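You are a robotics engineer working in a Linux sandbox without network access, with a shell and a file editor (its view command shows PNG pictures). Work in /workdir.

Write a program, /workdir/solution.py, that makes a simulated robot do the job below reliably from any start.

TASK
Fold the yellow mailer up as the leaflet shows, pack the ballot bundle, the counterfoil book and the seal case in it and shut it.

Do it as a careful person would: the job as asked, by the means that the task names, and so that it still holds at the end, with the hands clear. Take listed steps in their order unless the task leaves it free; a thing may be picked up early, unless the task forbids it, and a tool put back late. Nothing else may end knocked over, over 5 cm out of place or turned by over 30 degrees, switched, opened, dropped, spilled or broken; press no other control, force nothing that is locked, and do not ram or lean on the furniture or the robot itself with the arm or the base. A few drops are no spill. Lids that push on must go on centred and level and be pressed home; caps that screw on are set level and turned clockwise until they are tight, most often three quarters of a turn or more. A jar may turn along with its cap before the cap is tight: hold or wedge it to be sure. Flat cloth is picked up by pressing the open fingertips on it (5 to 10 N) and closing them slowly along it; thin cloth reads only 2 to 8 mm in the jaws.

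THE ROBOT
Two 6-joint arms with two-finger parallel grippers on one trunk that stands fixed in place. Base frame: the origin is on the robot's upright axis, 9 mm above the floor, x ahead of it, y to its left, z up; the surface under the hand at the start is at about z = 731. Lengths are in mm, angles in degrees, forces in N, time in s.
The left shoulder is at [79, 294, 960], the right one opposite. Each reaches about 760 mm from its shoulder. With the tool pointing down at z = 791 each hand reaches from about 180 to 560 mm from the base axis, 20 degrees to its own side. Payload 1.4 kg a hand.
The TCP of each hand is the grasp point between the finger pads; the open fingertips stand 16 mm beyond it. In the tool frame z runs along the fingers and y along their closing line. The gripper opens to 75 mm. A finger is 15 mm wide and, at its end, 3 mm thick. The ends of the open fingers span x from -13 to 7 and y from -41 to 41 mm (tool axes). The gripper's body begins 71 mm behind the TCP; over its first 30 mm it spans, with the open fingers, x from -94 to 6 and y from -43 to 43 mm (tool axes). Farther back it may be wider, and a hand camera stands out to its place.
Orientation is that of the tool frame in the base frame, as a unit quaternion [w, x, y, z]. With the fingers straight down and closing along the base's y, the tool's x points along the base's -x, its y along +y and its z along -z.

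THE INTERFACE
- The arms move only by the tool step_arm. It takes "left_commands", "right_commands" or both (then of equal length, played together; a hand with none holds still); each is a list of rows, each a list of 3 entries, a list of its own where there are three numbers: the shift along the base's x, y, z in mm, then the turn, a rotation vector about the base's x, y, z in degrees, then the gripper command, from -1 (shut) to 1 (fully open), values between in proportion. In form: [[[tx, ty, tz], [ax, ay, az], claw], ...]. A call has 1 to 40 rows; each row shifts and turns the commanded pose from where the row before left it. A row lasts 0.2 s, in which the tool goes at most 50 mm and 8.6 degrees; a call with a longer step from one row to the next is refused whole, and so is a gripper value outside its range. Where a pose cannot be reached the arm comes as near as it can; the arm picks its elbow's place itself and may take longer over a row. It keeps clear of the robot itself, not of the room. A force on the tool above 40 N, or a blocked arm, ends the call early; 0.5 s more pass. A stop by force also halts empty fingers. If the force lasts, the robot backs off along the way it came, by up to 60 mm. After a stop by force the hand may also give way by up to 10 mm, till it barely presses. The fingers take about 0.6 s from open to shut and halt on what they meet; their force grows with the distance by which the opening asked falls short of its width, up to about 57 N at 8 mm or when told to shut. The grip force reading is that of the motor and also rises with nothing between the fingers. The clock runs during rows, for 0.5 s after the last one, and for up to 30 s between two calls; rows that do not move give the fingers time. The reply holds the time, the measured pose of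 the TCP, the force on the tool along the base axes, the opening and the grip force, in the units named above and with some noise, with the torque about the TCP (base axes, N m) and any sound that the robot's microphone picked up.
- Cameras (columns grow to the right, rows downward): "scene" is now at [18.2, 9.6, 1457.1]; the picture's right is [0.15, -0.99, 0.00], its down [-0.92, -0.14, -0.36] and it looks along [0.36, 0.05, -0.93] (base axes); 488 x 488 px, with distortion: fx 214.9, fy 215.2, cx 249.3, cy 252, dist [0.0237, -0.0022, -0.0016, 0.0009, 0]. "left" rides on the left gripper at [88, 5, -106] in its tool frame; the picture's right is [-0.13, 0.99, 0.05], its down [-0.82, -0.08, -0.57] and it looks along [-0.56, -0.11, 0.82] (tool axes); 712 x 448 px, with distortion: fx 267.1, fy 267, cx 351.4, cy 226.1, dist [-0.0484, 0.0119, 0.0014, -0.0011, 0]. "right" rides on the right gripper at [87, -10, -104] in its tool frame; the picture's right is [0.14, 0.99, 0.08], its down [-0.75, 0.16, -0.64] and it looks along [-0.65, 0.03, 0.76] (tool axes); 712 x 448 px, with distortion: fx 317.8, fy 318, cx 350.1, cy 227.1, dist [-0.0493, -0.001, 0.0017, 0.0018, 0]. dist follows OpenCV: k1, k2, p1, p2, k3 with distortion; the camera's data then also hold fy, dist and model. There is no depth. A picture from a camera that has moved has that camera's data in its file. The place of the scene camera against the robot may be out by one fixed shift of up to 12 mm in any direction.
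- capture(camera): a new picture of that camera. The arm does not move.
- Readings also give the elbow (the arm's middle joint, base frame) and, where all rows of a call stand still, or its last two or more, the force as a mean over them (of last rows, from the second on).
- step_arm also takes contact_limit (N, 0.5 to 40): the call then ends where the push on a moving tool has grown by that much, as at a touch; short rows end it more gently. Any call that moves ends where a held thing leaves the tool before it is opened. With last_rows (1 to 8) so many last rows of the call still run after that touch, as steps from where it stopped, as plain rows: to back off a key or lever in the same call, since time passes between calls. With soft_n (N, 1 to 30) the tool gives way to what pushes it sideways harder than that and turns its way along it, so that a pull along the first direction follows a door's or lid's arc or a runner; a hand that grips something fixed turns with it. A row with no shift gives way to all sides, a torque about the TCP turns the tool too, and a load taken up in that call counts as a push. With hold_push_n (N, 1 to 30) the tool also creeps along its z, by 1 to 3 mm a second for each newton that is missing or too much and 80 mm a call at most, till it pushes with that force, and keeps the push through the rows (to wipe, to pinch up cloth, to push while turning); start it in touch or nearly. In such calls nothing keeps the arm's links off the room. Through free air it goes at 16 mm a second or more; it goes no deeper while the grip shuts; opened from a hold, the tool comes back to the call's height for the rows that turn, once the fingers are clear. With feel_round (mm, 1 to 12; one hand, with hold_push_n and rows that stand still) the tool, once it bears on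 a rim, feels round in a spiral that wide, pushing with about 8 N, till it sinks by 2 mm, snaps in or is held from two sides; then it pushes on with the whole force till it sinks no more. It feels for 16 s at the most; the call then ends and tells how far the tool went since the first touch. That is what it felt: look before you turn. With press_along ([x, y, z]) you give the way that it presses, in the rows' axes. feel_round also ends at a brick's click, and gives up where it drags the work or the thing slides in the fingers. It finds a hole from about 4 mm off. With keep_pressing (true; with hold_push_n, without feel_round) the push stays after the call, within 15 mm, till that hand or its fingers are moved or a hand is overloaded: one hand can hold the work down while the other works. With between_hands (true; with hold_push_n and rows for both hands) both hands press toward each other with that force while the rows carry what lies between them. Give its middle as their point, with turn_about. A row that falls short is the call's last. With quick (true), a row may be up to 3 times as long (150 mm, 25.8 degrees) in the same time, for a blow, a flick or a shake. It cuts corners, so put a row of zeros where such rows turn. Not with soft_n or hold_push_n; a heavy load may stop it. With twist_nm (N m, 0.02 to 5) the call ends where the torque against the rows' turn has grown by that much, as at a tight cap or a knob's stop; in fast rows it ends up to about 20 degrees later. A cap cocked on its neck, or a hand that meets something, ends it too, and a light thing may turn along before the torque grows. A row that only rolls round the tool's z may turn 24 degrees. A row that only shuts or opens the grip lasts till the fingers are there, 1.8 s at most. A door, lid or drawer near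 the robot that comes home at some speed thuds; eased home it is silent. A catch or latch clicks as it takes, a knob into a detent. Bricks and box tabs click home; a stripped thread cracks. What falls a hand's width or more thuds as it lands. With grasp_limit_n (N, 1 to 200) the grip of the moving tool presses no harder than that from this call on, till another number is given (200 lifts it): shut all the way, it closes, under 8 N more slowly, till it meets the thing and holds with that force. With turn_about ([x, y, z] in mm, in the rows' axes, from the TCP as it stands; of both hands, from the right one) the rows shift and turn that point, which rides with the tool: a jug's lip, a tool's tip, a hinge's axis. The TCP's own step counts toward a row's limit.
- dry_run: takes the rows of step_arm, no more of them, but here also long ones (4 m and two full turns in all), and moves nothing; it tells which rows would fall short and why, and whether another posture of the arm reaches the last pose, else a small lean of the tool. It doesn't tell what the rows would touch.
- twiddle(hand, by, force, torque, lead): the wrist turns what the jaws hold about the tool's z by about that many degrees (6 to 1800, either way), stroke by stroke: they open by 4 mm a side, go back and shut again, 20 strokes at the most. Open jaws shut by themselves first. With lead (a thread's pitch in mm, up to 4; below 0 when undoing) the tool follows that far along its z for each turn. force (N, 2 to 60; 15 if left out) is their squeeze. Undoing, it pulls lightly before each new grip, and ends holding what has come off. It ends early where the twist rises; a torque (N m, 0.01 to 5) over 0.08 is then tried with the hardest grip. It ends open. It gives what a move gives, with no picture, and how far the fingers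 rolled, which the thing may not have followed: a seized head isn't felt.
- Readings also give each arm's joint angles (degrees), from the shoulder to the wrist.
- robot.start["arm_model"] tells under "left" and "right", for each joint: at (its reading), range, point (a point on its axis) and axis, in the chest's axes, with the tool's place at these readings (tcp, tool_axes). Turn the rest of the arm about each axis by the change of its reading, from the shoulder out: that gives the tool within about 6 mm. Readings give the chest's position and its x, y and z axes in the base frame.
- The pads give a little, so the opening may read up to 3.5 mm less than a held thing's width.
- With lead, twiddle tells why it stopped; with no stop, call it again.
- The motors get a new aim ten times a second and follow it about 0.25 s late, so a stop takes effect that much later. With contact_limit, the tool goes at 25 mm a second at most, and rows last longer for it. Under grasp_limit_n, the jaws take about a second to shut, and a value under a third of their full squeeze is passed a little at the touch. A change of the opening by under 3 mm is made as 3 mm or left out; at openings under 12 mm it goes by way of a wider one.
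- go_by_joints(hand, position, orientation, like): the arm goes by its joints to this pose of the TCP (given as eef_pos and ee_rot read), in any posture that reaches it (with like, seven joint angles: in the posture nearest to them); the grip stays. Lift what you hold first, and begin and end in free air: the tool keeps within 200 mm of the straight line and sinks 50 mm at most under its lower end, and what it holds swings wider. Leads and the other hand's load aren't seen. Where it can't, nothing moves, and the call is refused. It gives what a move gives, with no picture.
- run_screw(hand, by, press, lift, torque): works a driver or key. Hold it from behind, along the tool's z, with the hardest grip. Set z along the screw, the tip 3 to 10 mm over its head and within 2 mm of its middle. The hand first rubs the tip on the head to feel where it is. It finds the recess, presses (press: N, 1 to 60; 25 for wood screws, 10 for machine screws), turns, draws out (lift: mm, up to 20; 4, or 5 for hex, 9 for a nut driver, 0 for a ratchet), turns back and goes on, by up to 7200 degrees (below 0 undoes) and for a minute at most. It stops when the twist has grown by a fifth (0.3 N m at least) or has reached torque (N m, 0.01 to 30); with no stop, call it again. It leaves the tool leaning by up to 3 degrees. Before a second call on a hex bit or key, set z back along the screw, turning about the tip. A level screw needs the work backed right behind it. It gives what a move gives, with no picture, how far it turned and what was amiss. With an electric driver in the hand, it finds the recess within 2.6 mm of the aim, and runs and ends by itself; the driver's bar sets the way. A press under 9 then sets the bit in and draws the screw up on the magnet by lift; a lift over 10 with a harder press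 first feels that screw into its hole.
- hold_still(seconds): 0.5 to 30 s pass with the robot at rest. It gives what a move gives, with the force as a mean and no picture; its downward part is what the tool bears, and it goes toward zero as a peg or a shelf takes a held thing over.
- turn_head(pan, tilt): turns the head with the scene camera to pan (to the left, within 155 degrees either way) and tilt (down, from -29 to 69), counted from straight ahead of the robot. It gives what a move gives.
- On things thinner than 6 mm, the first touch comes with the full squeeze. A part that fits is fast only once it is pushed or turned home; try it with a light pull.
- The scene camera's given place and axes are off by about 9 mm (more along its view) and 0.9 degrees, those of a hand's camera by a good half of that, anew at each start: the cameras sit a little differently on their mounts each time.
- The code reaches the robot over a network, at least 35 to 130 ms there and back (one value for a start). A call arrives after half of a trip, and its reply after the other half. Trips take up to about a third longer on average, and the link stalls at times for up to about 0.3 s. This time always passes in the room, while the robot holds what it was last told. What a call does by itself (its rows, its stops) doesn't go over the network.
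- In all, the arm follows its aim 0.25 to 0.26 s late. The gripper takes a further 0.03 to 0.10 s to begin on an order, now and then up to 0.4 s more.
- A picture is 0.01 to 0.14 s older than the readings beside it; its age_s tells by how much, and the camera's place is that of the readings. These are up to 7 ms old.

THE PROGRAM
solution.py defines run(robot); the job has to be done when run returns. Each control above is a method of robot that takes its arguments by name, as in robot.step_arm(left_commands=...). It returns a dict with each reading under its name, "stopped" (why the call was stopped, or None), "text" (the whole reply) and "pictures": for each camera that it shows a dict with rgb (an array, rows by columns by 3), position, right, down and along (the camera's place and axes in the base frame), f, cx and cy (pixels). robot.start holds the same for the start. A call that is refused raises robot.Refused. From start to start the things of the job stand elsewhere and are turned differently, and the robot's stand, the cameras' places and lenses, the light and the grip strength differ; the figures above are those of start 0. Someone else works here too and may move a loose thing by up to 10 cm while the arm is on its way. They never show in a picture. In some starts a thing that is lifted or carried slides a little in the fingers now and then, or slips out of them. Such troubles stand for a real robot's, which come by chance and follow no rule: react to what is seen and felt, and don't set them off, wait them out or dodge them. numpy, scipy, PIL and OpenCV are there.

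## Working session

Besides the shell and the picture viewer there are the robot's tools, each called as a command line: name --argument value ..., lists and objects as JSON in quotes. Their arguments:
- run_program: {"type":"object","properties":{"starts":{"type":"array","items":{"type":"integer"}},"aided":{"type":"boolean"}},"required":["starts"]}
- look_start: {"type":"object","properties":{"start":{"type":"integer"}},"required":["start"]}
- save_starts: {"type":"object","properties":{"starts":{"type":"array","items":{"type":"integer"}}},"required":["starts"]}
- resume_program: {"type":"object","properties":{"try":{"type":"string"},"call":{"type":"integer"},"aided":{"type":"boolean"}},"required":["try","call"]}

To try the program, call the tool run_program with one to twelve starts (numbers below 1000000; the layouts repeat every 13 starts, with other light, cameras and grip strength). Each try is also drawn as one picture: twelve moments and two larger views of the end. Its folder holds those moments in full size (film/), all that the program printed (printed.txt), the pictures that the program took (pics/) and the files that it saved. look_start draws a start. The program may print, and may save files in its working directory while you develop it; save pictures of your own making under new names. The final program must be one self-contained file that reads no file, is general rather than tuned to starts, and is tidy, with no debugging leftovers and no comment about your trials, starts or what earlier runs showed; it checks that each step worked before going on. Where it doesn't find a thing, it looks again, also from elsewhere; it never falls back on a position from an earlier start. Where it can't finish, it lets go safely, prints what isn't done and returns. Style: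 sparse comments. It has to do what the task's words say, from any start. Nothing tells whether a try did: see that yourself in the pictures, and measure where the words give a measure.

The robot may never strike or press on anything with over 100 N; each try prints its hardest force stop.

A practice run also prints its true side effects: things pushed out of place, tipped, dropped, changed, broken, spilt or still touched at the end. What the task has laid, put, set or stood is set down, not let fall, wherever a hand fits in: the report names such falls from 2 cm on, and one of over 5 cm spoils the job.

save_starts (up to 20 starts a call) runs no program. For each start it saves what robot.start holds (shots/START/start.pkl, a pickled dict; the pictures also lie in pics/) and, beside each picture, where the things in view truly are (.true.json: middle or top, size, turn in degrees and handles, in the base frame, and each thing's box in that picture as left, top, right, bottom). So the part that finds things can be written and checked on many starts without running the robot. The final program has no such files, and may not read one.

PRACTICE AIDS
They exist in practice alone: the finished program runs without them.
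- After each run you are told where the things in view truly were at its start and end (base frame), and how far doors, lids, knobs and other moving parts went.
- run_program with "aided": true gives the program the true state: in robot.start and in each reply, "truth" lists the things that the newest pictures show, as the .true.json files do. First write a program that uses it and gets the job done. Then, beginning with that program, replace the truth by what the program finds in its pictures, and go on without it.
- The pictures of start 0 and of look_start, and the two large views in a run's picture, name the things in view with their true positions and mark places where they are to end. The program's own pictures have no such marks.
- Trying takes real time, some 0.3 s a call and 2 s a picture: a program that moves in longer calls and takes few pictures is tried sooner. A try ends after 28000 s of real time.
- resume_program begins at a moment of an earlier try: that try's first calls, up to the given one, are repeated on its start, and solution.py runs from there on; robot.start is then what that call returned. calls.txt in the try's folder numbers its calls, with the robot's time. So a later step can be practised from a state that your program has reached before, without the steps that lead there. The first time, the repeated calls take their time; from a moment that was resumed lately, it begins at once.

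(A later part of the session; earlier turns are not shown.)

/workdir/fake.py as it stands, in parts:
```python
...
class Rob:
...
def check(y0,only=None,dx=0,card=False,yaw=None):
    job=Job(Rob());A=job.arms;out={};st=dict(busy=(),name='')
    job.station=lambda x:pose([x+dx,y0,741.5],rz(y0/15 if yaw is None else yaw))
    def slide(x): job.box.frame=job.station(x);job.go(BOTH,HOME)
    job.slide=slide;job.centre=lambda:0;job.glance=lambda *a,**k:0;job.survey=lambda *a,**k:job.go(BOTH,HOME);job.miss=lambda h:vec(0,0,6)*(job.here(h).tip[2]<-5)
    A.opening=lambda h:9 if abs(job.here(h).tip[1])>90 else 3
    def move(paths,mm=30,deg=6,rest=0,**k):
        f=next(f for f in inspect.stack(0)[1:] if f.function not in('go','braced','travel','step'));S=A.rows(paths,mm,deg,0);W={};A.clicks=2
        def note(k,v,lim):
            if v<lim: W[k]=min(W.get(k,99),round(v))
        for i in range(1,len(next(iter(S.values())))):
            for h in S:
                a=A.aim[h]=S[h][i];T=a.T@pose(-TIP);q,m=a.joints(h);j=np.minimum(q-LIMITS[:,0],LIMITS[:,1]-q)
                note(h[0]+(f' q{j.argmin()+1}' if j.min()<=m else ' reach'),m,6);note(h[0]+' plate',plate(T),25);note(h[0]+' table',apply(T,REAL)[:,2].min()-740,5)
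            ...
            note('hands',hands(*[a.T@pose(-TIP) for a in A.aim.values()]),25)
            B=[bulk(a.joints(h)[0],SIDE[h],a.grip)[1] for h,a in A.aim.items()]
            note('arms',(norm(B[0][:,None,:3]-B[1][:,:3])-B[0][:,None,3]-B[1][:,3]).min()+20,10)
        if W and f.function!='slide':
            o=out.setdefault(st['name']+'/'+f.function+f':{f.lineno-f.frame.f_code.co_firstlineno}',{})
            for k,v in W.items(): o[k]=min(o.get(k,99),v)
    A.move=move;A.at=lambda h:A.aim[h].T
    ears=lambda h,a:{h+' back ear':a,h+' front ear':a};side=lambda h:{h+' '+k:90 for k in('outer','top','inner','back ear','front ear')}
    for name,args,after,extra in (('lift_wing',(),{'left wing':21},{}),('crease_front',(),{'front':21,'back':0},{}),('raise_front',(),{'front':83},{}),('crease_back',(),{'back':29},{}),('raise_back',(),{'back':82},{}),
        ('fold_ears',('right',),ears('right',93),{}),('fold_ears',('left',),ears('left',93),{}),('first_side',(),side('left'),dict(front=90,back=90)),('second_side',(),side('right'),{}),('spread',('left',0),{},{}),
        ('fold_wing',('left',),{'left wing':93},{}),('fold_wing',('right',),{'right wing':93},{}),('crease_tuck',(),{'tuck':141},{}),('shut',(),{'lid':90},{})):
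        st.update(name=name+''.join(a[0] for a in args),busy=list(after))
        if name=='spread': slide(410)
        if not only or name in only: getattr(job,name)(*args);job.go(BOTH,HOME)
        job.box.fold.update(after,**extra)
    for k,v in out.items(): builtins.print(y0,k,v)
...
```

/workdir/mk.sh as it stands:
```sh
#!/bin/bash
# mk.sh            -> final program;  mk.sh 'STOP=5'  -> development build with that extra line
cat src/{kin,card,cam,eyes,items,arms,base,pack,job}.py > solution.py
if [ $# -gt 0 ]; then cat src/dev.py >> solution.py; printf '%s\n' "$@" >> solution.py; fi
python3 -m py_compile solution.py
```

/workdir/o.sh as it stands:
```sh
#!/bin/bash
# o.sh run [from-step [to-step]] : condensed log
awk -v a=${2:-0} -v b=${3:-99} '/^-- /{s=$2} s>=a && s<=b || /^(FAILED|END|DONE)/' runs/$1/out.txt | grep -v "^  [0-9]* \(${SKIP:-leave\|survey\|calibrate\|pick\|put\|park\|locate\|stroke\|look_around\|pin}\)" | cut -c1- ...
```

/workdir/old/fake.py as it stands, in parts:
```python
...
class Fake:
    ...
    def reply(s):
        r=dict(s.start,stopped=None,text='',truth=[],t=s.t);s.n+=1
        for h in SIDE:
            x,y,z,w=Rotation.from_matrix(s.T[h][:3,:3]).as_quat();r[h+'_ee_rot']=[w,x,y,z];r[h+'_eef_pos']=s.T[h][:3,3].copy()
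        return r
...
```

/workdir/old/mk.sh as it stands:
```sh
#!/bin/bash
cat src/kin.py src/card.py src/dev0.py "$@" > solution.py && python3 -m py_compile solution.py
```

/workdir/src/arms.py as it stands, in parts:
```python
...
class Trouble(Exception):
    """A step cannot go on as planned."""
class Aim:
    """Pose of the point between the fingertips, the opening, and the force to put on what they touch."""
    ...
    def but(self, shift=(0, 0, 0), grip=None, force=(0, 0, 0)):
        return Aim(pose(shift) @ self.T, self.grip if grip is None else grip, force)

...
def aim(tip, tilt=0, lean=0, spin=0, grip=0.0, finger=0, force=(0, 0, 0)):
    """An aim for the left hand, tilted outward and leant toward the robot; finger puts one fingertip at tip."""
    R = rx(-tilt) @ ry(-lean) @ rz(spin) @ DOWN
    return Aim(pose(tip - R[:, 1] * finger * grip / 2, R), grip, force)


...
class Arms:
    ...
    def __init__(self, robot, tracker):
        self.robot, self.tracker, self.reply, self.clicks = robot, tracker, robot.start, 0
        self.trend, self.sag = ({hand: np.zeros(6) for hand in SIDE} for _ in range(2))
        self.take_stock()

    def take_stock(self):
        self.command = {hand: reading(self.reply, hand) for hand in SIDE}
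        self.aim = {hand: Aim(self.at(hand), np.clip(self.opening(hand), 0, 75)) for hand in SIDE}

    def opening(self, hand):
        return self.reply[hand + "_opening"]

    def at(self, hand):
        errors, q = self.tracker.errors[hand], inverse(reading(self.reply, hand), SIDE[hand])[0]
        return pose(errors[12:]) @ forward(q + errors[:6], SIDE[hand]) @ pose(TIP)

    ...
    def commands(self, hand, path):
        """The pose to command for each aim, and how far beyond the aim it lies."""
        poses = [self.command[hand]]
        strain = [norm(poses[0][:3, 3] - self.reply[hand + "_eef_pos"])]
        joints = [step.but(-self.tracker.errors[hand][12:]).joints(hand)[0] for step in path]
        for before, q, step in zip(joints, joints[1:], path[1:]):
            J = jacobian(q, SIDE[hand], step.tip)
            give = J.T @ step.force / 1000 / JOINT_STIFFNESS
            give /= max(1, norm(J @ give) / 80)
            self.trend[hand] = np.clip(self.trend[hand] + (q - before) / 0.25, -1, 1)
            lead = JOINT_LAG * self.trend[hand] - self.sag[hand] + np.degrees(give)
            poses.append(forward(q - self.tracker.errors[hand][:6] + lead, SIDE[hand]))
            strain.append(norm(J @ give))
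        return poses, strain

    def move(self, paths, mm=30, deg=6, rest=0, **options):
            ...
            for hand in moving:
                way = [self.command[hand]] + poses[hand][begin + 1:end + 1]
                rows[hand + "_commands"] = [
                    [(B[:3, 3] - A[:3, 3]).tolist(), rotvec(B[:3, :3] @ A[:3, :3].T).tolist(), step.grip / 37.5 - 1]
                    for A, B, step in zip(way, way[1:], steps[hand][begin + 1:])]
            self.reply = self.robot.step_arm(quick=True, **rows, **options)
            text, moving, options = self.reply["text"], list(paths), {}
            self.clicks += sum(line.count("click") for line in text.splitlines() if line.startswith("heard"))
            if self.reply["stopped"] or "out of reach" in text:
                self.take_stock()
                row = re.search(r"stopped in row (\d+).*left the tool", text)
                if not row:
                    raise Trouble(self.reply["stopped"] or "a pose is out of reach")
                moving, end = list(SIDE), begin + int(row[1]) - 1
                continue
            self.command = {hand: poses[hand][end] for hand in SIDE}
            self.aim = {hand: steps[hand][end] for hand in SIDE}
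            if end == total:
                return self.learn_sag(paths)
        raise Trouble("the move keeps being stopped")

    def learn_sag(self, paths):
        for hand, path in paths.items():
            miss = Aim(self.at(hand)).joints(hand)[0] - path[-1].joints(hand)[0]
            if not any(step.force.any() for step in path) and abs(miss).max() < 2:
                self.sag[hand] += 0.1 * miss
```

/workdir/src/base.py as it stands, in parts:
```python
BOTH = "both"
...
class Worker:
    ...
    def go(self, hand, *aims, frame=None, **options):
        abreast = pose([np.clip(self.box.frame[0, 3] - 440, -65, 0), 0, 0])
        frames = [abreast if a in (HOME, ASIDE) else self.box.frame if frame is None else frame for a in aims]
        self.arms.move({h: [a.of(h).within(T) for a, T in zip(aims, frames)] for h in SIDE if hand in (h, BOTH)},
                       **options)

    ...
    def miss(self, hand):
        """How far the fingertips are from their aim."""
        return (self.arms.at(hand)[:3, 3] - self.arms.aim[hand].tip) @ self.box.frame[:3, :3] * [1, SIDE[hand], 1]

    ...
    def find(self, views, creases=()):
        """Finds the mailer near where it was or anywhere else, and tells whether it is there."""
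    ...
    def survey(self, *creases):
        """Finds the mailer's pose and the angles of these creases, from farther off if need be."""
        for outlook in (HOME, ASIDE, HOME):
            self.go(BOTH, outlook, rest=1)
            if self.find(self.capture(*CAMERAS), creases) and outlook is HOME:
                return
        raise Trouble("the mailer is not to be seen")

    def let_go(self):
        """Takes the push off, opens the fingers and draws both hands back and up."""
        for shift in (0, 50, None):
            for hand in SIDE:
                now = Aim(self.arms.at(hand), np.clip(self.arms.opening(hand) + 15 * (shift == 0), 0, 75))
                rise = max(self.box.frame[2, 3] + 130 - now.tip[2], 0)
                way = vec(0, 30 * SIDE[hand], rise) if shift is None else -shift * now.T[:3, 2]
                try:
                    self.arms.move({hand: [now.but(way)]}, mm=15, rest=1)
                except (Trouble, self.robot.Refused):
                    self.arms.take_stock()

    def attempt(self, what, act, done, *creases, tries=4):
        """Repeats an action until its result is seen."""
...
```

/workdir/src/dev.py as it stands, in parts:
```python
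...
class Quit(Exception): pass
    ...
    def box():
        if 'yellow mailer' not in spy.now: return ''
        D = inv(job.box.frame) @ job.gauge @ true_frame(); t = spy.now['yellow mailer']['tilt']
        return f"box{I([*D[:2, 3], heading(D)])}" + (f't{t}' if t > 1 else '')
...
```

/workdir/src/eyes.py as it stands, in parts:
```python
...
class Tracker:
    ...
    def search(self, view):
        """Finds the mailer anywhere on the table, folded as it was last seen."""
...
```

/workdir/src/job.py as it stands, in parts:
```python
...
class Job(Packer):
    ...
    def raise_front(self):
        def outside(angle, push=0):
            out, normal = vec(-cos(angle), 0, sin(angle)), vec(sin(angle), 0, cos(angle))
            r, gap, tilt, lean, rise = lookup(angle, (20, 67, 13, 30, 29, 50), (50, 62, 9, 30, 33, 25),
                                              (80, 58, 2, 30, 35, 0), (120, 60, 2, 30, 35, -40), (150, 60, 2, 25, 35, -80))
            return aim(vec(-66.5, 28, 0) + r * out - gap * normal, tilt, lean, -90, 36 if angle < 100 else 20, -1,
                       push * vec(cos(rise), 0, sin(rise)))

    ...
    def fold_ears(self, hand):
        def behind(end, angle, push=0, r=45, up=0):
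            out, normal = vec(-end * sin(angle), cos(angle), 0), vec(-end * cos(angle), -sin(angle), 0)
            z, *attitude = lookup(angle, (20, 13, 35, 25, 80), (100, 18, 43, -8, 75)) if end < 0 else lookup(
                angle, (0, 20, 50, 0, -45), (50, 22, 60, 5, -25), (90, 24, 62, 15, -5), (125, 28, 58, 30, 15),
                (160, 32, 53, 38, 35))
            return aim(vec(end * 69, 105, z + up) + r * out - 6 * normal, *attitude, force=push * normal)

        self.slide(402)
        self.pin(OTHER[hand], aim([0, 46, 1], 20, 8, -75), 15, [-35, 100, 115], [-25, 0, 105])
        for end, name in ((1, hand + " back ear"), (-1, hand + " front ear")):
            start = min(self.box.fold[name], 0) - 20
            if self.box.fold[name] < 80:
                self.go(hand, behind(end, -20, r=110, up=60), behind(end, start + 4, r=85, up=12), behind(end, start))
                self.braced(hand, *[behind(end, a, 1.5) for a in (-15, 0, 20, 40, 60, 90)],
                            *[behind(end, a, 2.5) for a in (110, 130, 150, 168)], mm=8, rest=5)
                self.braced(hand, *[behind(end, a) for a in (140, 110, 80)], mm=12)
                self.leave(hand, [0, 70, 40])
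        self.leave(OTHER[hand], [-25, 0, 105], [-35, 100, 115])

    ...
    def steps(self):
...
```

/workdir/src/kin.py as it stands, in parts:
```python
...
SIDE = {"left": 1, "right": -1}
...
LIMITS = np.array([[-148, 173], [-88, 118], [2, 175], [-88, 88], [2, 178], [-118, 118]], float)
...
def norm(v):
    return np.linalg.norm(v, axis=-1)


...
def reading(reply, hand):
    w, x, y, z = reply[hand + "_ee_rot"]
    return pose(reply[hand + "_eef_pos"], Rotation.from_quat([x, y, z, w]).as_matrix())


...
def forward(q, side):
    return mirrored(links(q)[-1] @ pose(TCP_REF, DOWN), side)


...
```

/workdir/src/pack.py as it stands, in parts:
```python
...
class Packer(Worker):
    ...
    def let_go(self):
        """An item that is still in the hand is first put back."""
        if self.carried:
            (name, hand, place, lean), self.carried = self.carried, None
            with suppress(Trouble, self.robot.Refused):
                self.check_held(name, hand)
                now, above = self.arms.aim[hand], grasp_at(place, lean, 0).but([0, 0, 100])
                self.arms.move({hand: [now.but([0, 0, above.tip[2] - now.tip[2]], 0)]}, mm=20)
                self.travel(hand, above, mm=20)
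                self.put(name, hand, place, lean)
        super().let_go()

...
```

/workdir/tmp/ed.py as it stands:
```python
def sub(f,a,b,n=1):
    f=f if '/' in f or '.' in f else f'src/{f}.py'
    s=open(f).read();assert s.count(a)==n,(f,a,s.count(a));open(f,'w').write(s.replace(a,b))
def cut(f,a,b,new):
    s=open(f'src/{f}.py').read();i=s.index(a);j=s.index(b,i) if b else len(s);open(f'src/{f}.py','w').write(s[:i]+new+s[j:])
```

```bash
cd /workdir && python3 - <<'E'
exec(open('tmp/ed.py').read())
sub('arms','''        self.trend, self.sag = ({hand: np.zeros(6) for hand in SIDE} for _ in range(2))
        self.take_stock()

    def take_stock(self):
        self.command = {hand: reading(self.reply, hand) for hand in SIDE}
        self.aim = {hand: Aim(self.at(hand), np.clip(self.opening(hand), 0, 75)) for hand in SIDE}
''','''        self.trend, self.sag = ({hand: np.zeros(6) for hand in SIDE} for _ in range(2))
        self.command, self.aim = {}, {}
        self.take_stock(*SIDE)

    def take_stock(self, *hands):
        for hand in hands:
            self.command[hand] = reading(self.reply, hand)
            self.aim[hand] = Aim(self.at(hand), np.clip(self.opening(hand), 0, 75))
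''')
sub('arms','''            poses.append(forward(q - self.tracker.errors[hand][:6] + lead, SIDE[hand]))
''','''            q = np.clip(q - self.tracker.errors[hand][:6] + lead, *(LIMITS + [1, -1]).T)
            poses.append(forward(q, SIDE[hand]))
''')
cut('arms','''            if self.reply["stopped"] or "out of reach" in text:''','''        raise Trouble("the move keeps''','''            if self.reply["stopped"]:
                self.take_stock(*SIDE)
                row = re.search(r"stopped in row (\\d+).*left the tool", text)
                if not row:
                    raise Trouble(self.reply["stopped"])
                moving, end = list(SIDE), begin + int(row[1]) - 1
                continue
            short = dict(re.findall(r"(left|right) hand out of reach.*?row (\\d+)", text))
            end = min([end] + [begin + int(row) for row in short.values()])
            self.command = {hand: poses[hand][end] for hand in SIDE}
            self.aim = {hand: steps[hand][end] for hand in SIDE}
            if short:
                self.take_stock(*short)
                raise Trouble("a pose is out of reach")
            if end == total:
                return self.learn_sag(paths)
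''')
sub('base','''                try:
                    self.arms.move({hand: [now.but(way)]}, mm=15, rest=1)
                except (Trouble, self.robot.Refused):
                    self.arms.take_stock()
''','''                with suppress(Trouble, self.robot.Refused):
                    self.arms.move({hand: [now.but(way)]}, mm=15, rest=1)
''')
sub('base','''            self.go(BOTH, outlook, rest=1)
            if self.find(''','''            self.go(BOTH, outlook, rest=1)
            self.arms.take_stock(*[hand for hand in SIDE if norm(self.miss(hand)) > 15])
            if self.find(''')
sub('job','''            if self.box.fold[name] < 80:
                self.go(hand, behind(end, -20, r=110, up=60), behind(end, start + 4, r=85, up=12), behind(end, start))
''','''            way = [(-20, 110, 60), (start + 4, 85, 12)] if end > 0 else [(start + 8, 48, 70), (start, 48, 45)]
            if self.box.fold[name] < 80:
                self.go(hand, *[behind(end, angle, 0, r, up) for angle, r, up in way], behind(end, start))
''')
sub('job','36 if angle < 100 else 20','36 if angle < 135 else 24')
sub('fake.py',"{'front':83}","{'front':83,'left front ear':-36,'right front ear':-36}")
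sub('fake.py',"{'back':82}","{'back':82,'left back ear':-13,'right back ear':-13}")
sub('fake.py',"A.opening=lambda","A.take_stock=lambda *h:0;A.opening=lambda")
E
./mk.sh && python3 fake.py 'for y,dx in((0,0),(14,-10),(14,10),(14,20),(50,-10)): print(y,dx);check(y,["fold_ears","raise_front"],dx)'
```

```text
0 0Traceback (most recent call last):
  File "/workdir/fake.py", line 62, in <module>
    if __name__=='__main__': exec(sys.argv[1])
                             ~~~~^^^^^^^^^^^^^
  File "<string>", line 1, in <module>
  File "/workdir/fake.py", line 57, in check
    st.update(name=name+''.join(a[0] for a in args),busy=list(after))
                        ~~~~~~~^^^^^^^^^^^^^^^^^^^^
  File "/workdir/fake.py", line 57, in <genexpr>
    st.update(name=name+''.join(a[0] for a in args),busy=list(after))
                                ~^^^
TypeError: 'int' object is not subscriptable
```

```bash
cd /workdir && sed -i "s/''.join(a\[0\] for a in args)/''.join(str(a)[0] for a in args)/" fake.py && python3 fake.py 'for y,dx in((0,0),(14,-10),(14,10),(14,20),(50,-10)): print(y,dx);check(y,["fold_ears","raise_front"],dx)'; for s in 0 1 3 5 7 9; do echo "## $s"; W=175 SKIP='survey\|let_go\|leave\|stroke\|pin' ./o.sh 079_start$s 6 10 | grep "raise_front.*f=\|raise_back.*b=\|fold_ears.*=\|see.*=" | sed 's/ r\[[^]]*\]e\[[^]]*\]F\[[^]]*\]g0 box/ box/; s/ l\[-*[0-9] 4[0-9] 1\]e\[[^]]*\]F\[[^]]*\]g0//' | head -24; done
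```

```text
0 0
0 fold_earsr/fold_ears:14 {'r q3': 4}
0 fold_earsl/fold_ears:14 {'l q3': 4}
14 -10
14 raise_front/raise_front:12 {'l plate': 19}
14 raise_front/raise_front:13 {'l plate': 17}
14 raise_front/raise_front:14 {'l plate': 19}
14 fold_earsr/fold_ears:14 {'r q3': 3, 'r q6': 4}
14 fold_earsr/fold_ears:15 {'r q3': 6}
14 fold_earsl/fold_ears:14 {'l q3': 0, 'l plate': 21}
14 fold_earsl/fold_ears:15 {'l q3': 3}
14 10
14 fold_earsl/fold_ears:14 {'l q3': 5}
14 20
50 -10
50 raise_front/raise_front:12 {'l plate': 16}
50 raise_front/raise_front:13 {'l plate': 14}
50 raise_front/raise_front:14 {'l plate': 16}
50 fold_earsr/fold_ears:14 {'r q6': 0}
50 fold_earsr/fold_ears:15 {'r q6': 2}
50 fold_earsl/fold_ears:14 {'l q3': -2, 'l plate': 14}
50 fold_earsl/fold_ears:15 {'l q3': 1, 'l plate': 20}
## 0
  128 raise_front l[-21 31 52]e[-10 -3 -3]F[-9 3 11]g27 box[0 0 -1] f=120
  132 raise_front l[-3 30 30]e[-13 -4 -6]F[-6 1 16]g20 box[0 0 -1] f=160 lfe=-72 rfe=-72
  133 raise_front l[-82 33 61]e[0 -2 2]F[1 -1 0]g36 box[0 0 -1] f=84 lfe=-35 rfe=-35
 * 139 see 0.98 [411 11 -1] box[-1 0 -1] f=81/83 lfe=-34/-35 rfe=-35/-35
 * 166 see 0.98 [369 1 0] box[0 0 0] b=30/nan
  173 raise_back l[-4 65 97]e[-1 0 -2]F[-2 0 2]g0 box[1 1 0] b=128 lid=6
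  177 raise_back l[14 50 25]e[-9 -8 9]F[3 1 18]g0 box[1 1 0] b=150 lid=2 lbe=-30 rbe=-30
  178 raise_back l[104 65 93]e[-1 -2 -2]F[-1 1 2]g0 box[1 1 0] b=84 lbe=-14 rbe=-14
 * 184 see 0.99 [369 1 0] box[0 0 0] b=85/nan
  201 fold_ears box[-2 1 0] rbe=-11
  202 fold_ears r[54 62 32]e[8 1 4]F[-2 1 2]g0 box[-2 1 0] b=72 rbe=169
  203 fold_ears r[26 119 24]e[3 -1 1]F[-2 0 0]g0 box[-2 1 0] rbe=90
 * 215 see 0.98 [388 12 0] box[0 0 0] f=82/nan b=72/nan rfe=-36/-34 rbe=89/90
 * 254 see 0.98 [384 17 1] box[0 0 0] f=82/nan b=72/nan rfe=-35/-34 rbe=90/nan
 * 280 see 0.99 [388 13 2] box[0 0 -1] f=80/nan b=72/nan rfe=-35/-34 rbe=90/90
## 1
  137 raise_front l[-21 31 52]e[-12 -4 -3]F[-7 1 9]g27 box[0 -2 -1] f=118
  141 raise_front l[-3 30 30]e[-15 -5 2]F[-13 4 26]g28 box[0 -2 -1] f=147 lfe=-23 rfe=-23
  142 raise_front l[-82 33 61]e[-1 1 2]F[1 -1 -1]g36 box[0 -2 -1] f=83 lfe=-9 rfe=-9
 * 148 see 0.99 [409 -1 0] box[1 -1 0] f=82/83 lfe=-9/-9 rfe=-9/-9
 * 174 see 0.98 [367 0 0] box[1 -1 0] b=30/nan
  181 raise_back l[-4 65 97]e[1 1 -3]F[0 0 2]g0 box[2 -1 1] b=128 lid=6
  185 raise_back l[14 50 25]e[-8 -6 8]F[4 0 19]g0 box[2 -1 1] f=79 b=150 lid=1 lbe=-30 lw=20 rbe=-30
  186 raise_back l[104 65 93]e[0 1 -2]F[-1 0 1]g0 box[2 0 1] b=84 lbe=-14 rbe=-14
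 * 192 see 0.98 [367 1 0] box[1 0 0] b=84/nan
  209 fold_ears box[0 1 0] rbe=-11
  210 fold_ears r[54 62 32]e[9 2 7]F[-1 1 1]g0 box[0 1 0] b=71 rbe=165
  211 fold_ears r[26 119 24]e[0 -1 -1]F[-2 0 1]g0 box[0 1 0] rbe=88
  214 fold_ears r[-54 62 18]e[-11 1 -1]F[2 1 1]g0 box[0 1 0] f=72 rfe=172
  215 fold_ears r[-26 119 17]e[-1 -1 1]F[2 0 -1]g0 box[0 1 0] rfe=92
 * 221 see 0.99 [401 0 0] box[2 0 0] f=71/nan b=72/nan rfe=93/92 rbe=88/88
  228 fold_ears l[98 140 20]e[-1 5 -5]F[3 2 -1]g0 box[-1 -2 0] lbe=-8
  229 fold_ears l[54 62 32]e[8 2 4]F[0 0 1]g0 box[-1 -2 0] b=60 lbe=156
  230 fold_ears l[26 119 24]e[2 0 -2]F[-1 -1 1]g0 box[-1 -2 0] lbe=83
  233 fold_ears l[-54 62 18]e[-11 -1 -1]F[2 1 -1]g0 box[-1 -2 0] lfe=172
  234 fold_ears l[-26 119 17]e[-1 -1 0]F[2 -1 -2]g0 box[-1 -2 0] lfe=93
 * 240 see 0.98 [401 0 0] box[1 0 0] f=70/nan b=61/nan lfe=93/92 lbe=83/83
## 3
  157 raise_front l[-21 31 52]e[-25 0 -9]F[-14 5 16]g26 box[1 0 -1] f=98
  160 raise_front l[-49 31 37]e[0 0 0]F[-1 1 2]g21 box[35 0 -2] f=59
 * 170 see 0.95 [448 0 -2] box[-2 0 0] f=52/53 lfe=-0/0 rfe=0/0
  190 raise_front l[-21 31 52]e[-6 2 -4]F[-6 0 6]g24 box[-2 -1 0] f=128
  194 raise_front l[-3 30 30]e[-9 2 -5]F[-7 1 17]g19 box[-2 -1 0] f=160 lfe=-75 rfe=-75
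  195 raise_front l[-82 33 61]e[1 2 1]F[2 -1 -1]g36 box[-2 -1 0] f=87 lfe=-37 rfe=-37
 * 201 see 0.97 [417 1 0] box[-1 1 0] f=85/87 lfe=-35/-37 rfe=-37/-37
 * 238 see 0.97 [365 0 1] box[-1 0 1] b=30/nan
  245 raise_back l[-4 65 97]e[1 2 -2]F[0 0 2]g0 box[0 0 1] b=127 lid=6
  249 raise_back l[14 50 25]e[-7 -1 11]F[4 0 16]g0 box[0 0 1] b=149 lid=2 lbe=-28 rbe=-28
  250 raise_back l[104 65 93]e[0 3 2]F[-2 0 2]g0 box[0 0 1] b=83 lbe=-12 rbe=-12
 * 256 see 0.98 [365 0 1] box[-1 0 1] b=84/nan
  274 fold_ears r[54 62 32]e[9 3 1]F[-1 1 2]g0 box[-1 2 1] b=70 rbe=166
  275 fold_ears r[26 119 24]e[1 2 -2]F[-1 0 1]g0 box[-1 2 1] rbe=88
  278 fold_ears r[-54 62 18]e[-7 1 0]F[3 1 2]g0 box[-1 2 0] f=82 rfe=172
  279 fold_ears r[-26 119 17]e[-1 1 2]F[1 0 -2]g0 box[-1 2 0] rfe=93
 * 285 see 0.98 [401 0 -1] box[0 1 0] f=81/nan b=70/nan rfe=94/92 rbe=88/88
  292 fold_ears l[97 141 20]e[3 4 0]F[3 0 0]g0 box[-3 -1 0] lbe=-10
  293 fold_ears l[54 62 32]e[8 5 4]F[-1 1 1]g0 box[-3 -1 0] b=57 lbe=152
  294 fold_ears l[26 119 24]e[1 1 0]F[-1 -1 1]g0 box[-3 -1 0] lbe=81
  297 fold_ears l[-54 62 18]e[-9 1 2]F[3 1 -1]g0 box[-3 -1 1] f=76 lfe=169
  298 fold_ears l[-26 119 17]e[1 1 4]F[2 1 -1]g0 box[-3 -1 1] lfe=91
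 * 304 see 0.97 [401 0 -1] box[0 1 1] f=76/nan b=58/nan lfe=90/90 lbe=80/81
## 5
  138 raise_front l[-21 31 52]e[-27 11 -28]F[-4 0 1]g20 box[10 6 -5]t7 f=61 b=7
  141 raise_front l[-3 30 30]e[-45 17 -25]F[-17 6 29]g20 box[10 5 -5] f=67 b=1
  143 raise_front l[-82 33 61]e[-4 1 -3]F[0 -1 -2]g37 box[10 5 -5]t4 f=43 b=4
 * 149 see 0.97 [419 3 -6] box[-1 0 0] f=36/36 lfe=-1/-0 rfe=-1/-0
  170 raise_front l[-21 31 52]e[-15 2 -5]F[-12 4 13]g28 box[-2 -1 0] f=117
  174 raise_front l[-3 30 30]e[-16 1 -8]F[-9 1 20]g19 box[-1 -1 0] f=160 lfe=-75 rfe=-75
  175 raise_front l[-82 33 61]e[0 1 1]F[2 0 0]g36 box[-1 -1 0] f=86 lfe=-36 rfe=-36
 * 181 see 0.97 [413 2 -2] box[0 0 0] f=84/86 lfe=-36/-36 rfe=-36/-36
 * 209 see 0.96 [370 -2 -3] box[0 1 0] b=30/nan
  216 raise_back l[-4 65 97]e[1 2 -2]F[0 1 2]g0 box[2 1 1] b=127 lid=6
  220 raise_back l[14 50 25]e[-6 8 10]F[4 3 20]g0 box[2 1 1] b=150 lid=1 lbe=-31 rbe=-31
  221 raise_back l[104 65 93]e[-2 -1 0]F[-3 -1 2]g0 box[2 1 1] b=84 lbe=-14 rbe=-14
 * 227 see 0.97 [369 -2 -3] box[1 0 0] b=84/nan
  244 fold_ears box[-1 2 1] rbe=-11
  245 fold_ears r[54 62 32]e[8 1 6]F[-1 2 1]g0 box[-1 2 1] b=72 rbe=167
  246 fold_ears r[26 119 24]e[-1 0 0]F[-2 0 1]g0 box[-1 2 1] rbe=89
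 * 258 see 0.97 [390 12 0] box[1 0 0] f=85/nan b=72/nan rfe=-35/-36 rbe=88/89
 * 297 see 0.98 [387 15 0] box[1 0 1] f=84/nan b=72/nan rfe=-35/-36 rbe=88/89
 * 336 see 0.98 [386 17 1] box[1 0 0] f=85/nan b=72/nan rfe=-35/-36 rbe=88/88
## 7
  106 raise_front l[-21 31 52]e[-12 -3 -1]F[-11 5 18]g24 box[2 1 0] f=116
  111 raise_front l[-3 30 30]e[-4 -6 -5]F[-1 -1 14]g19 box[8 -3 -1] f=159 lfe=-70 rfe=-70
  112 raise_front l[-82 33 61]e[-7 3 -5]F[2 -2 -1]g36 box[8 -3 -1] f=88 lfe=-35 rfe=-35
 * 118 see 0.97 [415 53 2] box[0 1 0] f=87/88 lfe=-36/-35 rfe=-35/-35
 * 143 see 0.98 [369 13 0] box[0 1 0] b=30/nan
  154 raise_back l[14 50 25]e[-9 -6 9]F[4 0 20]g0 box[2 2 0] b=150 lid=0 lbe=-30 rbe=-30
  155 raise_back l[104 65 93]e[-4 1 -4]F[-2 1 2]g0 box[2 2 0] b=84 lbe=-14 rbe=-14
 * 161 see 0.99 [369 13 0] box[0 1 0] b=85/nan
  179 fold_ears r[54 62 32]e[8 2 0]F[-1 1 1]g0 box[-1 2 0] b=72 rbe=170
  180 fold_ears r[26 119 24]e[0 3 -3]F[-1 -1 0]g0 box[-1 2 0] rbe=90
  183 fold_ears r[-54 62 18]e[-8 0 1]F[2 1 0]g0 box[-1 2 0] f=82 rfe=172
  185 fold_ears r[-26 119 17]e[1 0 2]F[2 1 -2]g0 box[-1 2 0] rfe=92
 * 191 see 0.98 [398 1 1] box[0 1 0] f=80/nan b=73/nan rfe=91/91 rbe=90/90
  198 fold_ears l[97 140 20]e[-1 6 -4]F[4 0 0]g0 box[-1 0 0] lbe=-10
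  199 fold_ears l[54 62 32]e[10 2 4]F[-2 0 2]g0 box[-1 0 0] b=60 lbe=158
  200 fold_ears l[26 119 24]e[0 0 -4]F[-1 0 1]g0 box[-1 0 0] lbe=84
 * 212 see 0.42 [380 -24 2] box[-13 -4 5] f=67/nan b=64/nan lfe=-2/-32 lbe=132/83 rfe=91/72
 * 212 see 0.98 [366 -30 7] box[1 1 0] f=80/nan b=64/nan lfe=-33/-32 lbe=83/83
 * 252 see 0.09 [404 6 -2] box[-48 -46 8] f=20/nan b=-45/nan lfe=66/-31 lbe=-45/83
 * 252 see 0.99 [353 -40 6] box[2 1 0] f=80/nan b=67/nan lfe=-32/-31 lbe=83/83
 * 291 see 0.09 [404 -4 0] box[-55 -44 6] f=12/nan b=-44/nan lfe=74/-31 lbe=-45/83
 * 291 see 0.98 [348 -48 6] box[1 0 0] f=80/nan b=70/nan lfe=-31/-31 lbe=83/83
## 9
  204 raise_front l[-21 31 52]e[-9 -2 -4]F[-7 4 9]g26 box[-1 -1 0] f=124
  208 raise_front l[-3 30 30]e[-15 -2 1]F[-13 4 27]g26 box[-1 -1 0] f=148 lfe=-25 rfe=-25
  209 raise_front l[-82 33 61]e[-1 -1 -1]F[2 -1 -1]g36 box[-1 -1 0] f=84 lfe=-10 rfe=-10
 * 215 see 0.98 [410 -1 0] box[0 0 0] f=83/84 lfe=-12/-10 rfe=-11/-10
 * 241 see 0.98 [367 0 0] box[0 0 1] b=30/nan
  248 raise_back l[-4 65 97]e[2 0 -4]F[-1 0 2]g0 box[1 0 1] b=127 lid=6
  252 raise_back l[14 50 25]e[-8 -5 8]F[4 -1 18]g0 box[1 0 1] f=80 b=149 lid=1 lbe=-29 lw=20 rbe=-29
  253 raise_back l[104 65 93]e[0 0 -3]F[-2 0 1]g0 box[1 0 1] b=84 lbe=-13 rbe=-13
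 * 259 see 0.99 [366 0 0] box[1 0 1] b=84/nan
  276 fold_ears box[1 1 0] rbe=-9
  277 fold_ears r[54 62 32]e[10 1 4]F[-2 0 1]g0 box[1 1 0] b=70 rbe=168
  278 fold_ears r[26 119 24]e[1 1 -2]F[-1 -1 1]g0 box[1 1 0] rbe=90
  281 fold_ears r[-54 62 18]e[-9 -1 0]F[1 1 -1]g0 box[1 1 0] f=72 rfe=172
  282 fold_ears r[-26 119 17]e[0 0 1]F[2 1 -2]g0 box[1 1 0] rfe=92
 * 288 see 0.98 [401 0 0] box[1 0 1] f=71/nan b=72/nan rfe=92/92 rbe=90/90
 * 294 see 0.97 [403 2 0] box[-1 -2 1] lfe=-3/-10
  295 fold_ears l[97 141 20]e[1 4 -3]F[5 2 -1]g0 box[-1 -2 1] lbe=-9
  296 fold_ears l[54 62 32]e[9 3 3]F[-1 2 1]g0 box[-1 -2 1] b=57 lbe=157
  297 fold_ears l[26 119 24]e[0 1 -3]F[-1 -1 0]g0 box[-1 -2 1] lbe=84
  300 fold_ears l[-54 62 18]e[-11 1 -1]F[2 1 0]g0 box[-1 -2 1] lfe=172
  301 fold_ears l[-26 119 17]e[-1 -1 1]F[1 0 -2]g0 box[-1 -2 1] lfe=92
 * 307 see 0.99 [401 0 0] box[1 0 1] f=73/nan b=60/nan lfe=93/92 lbe=84/84
```

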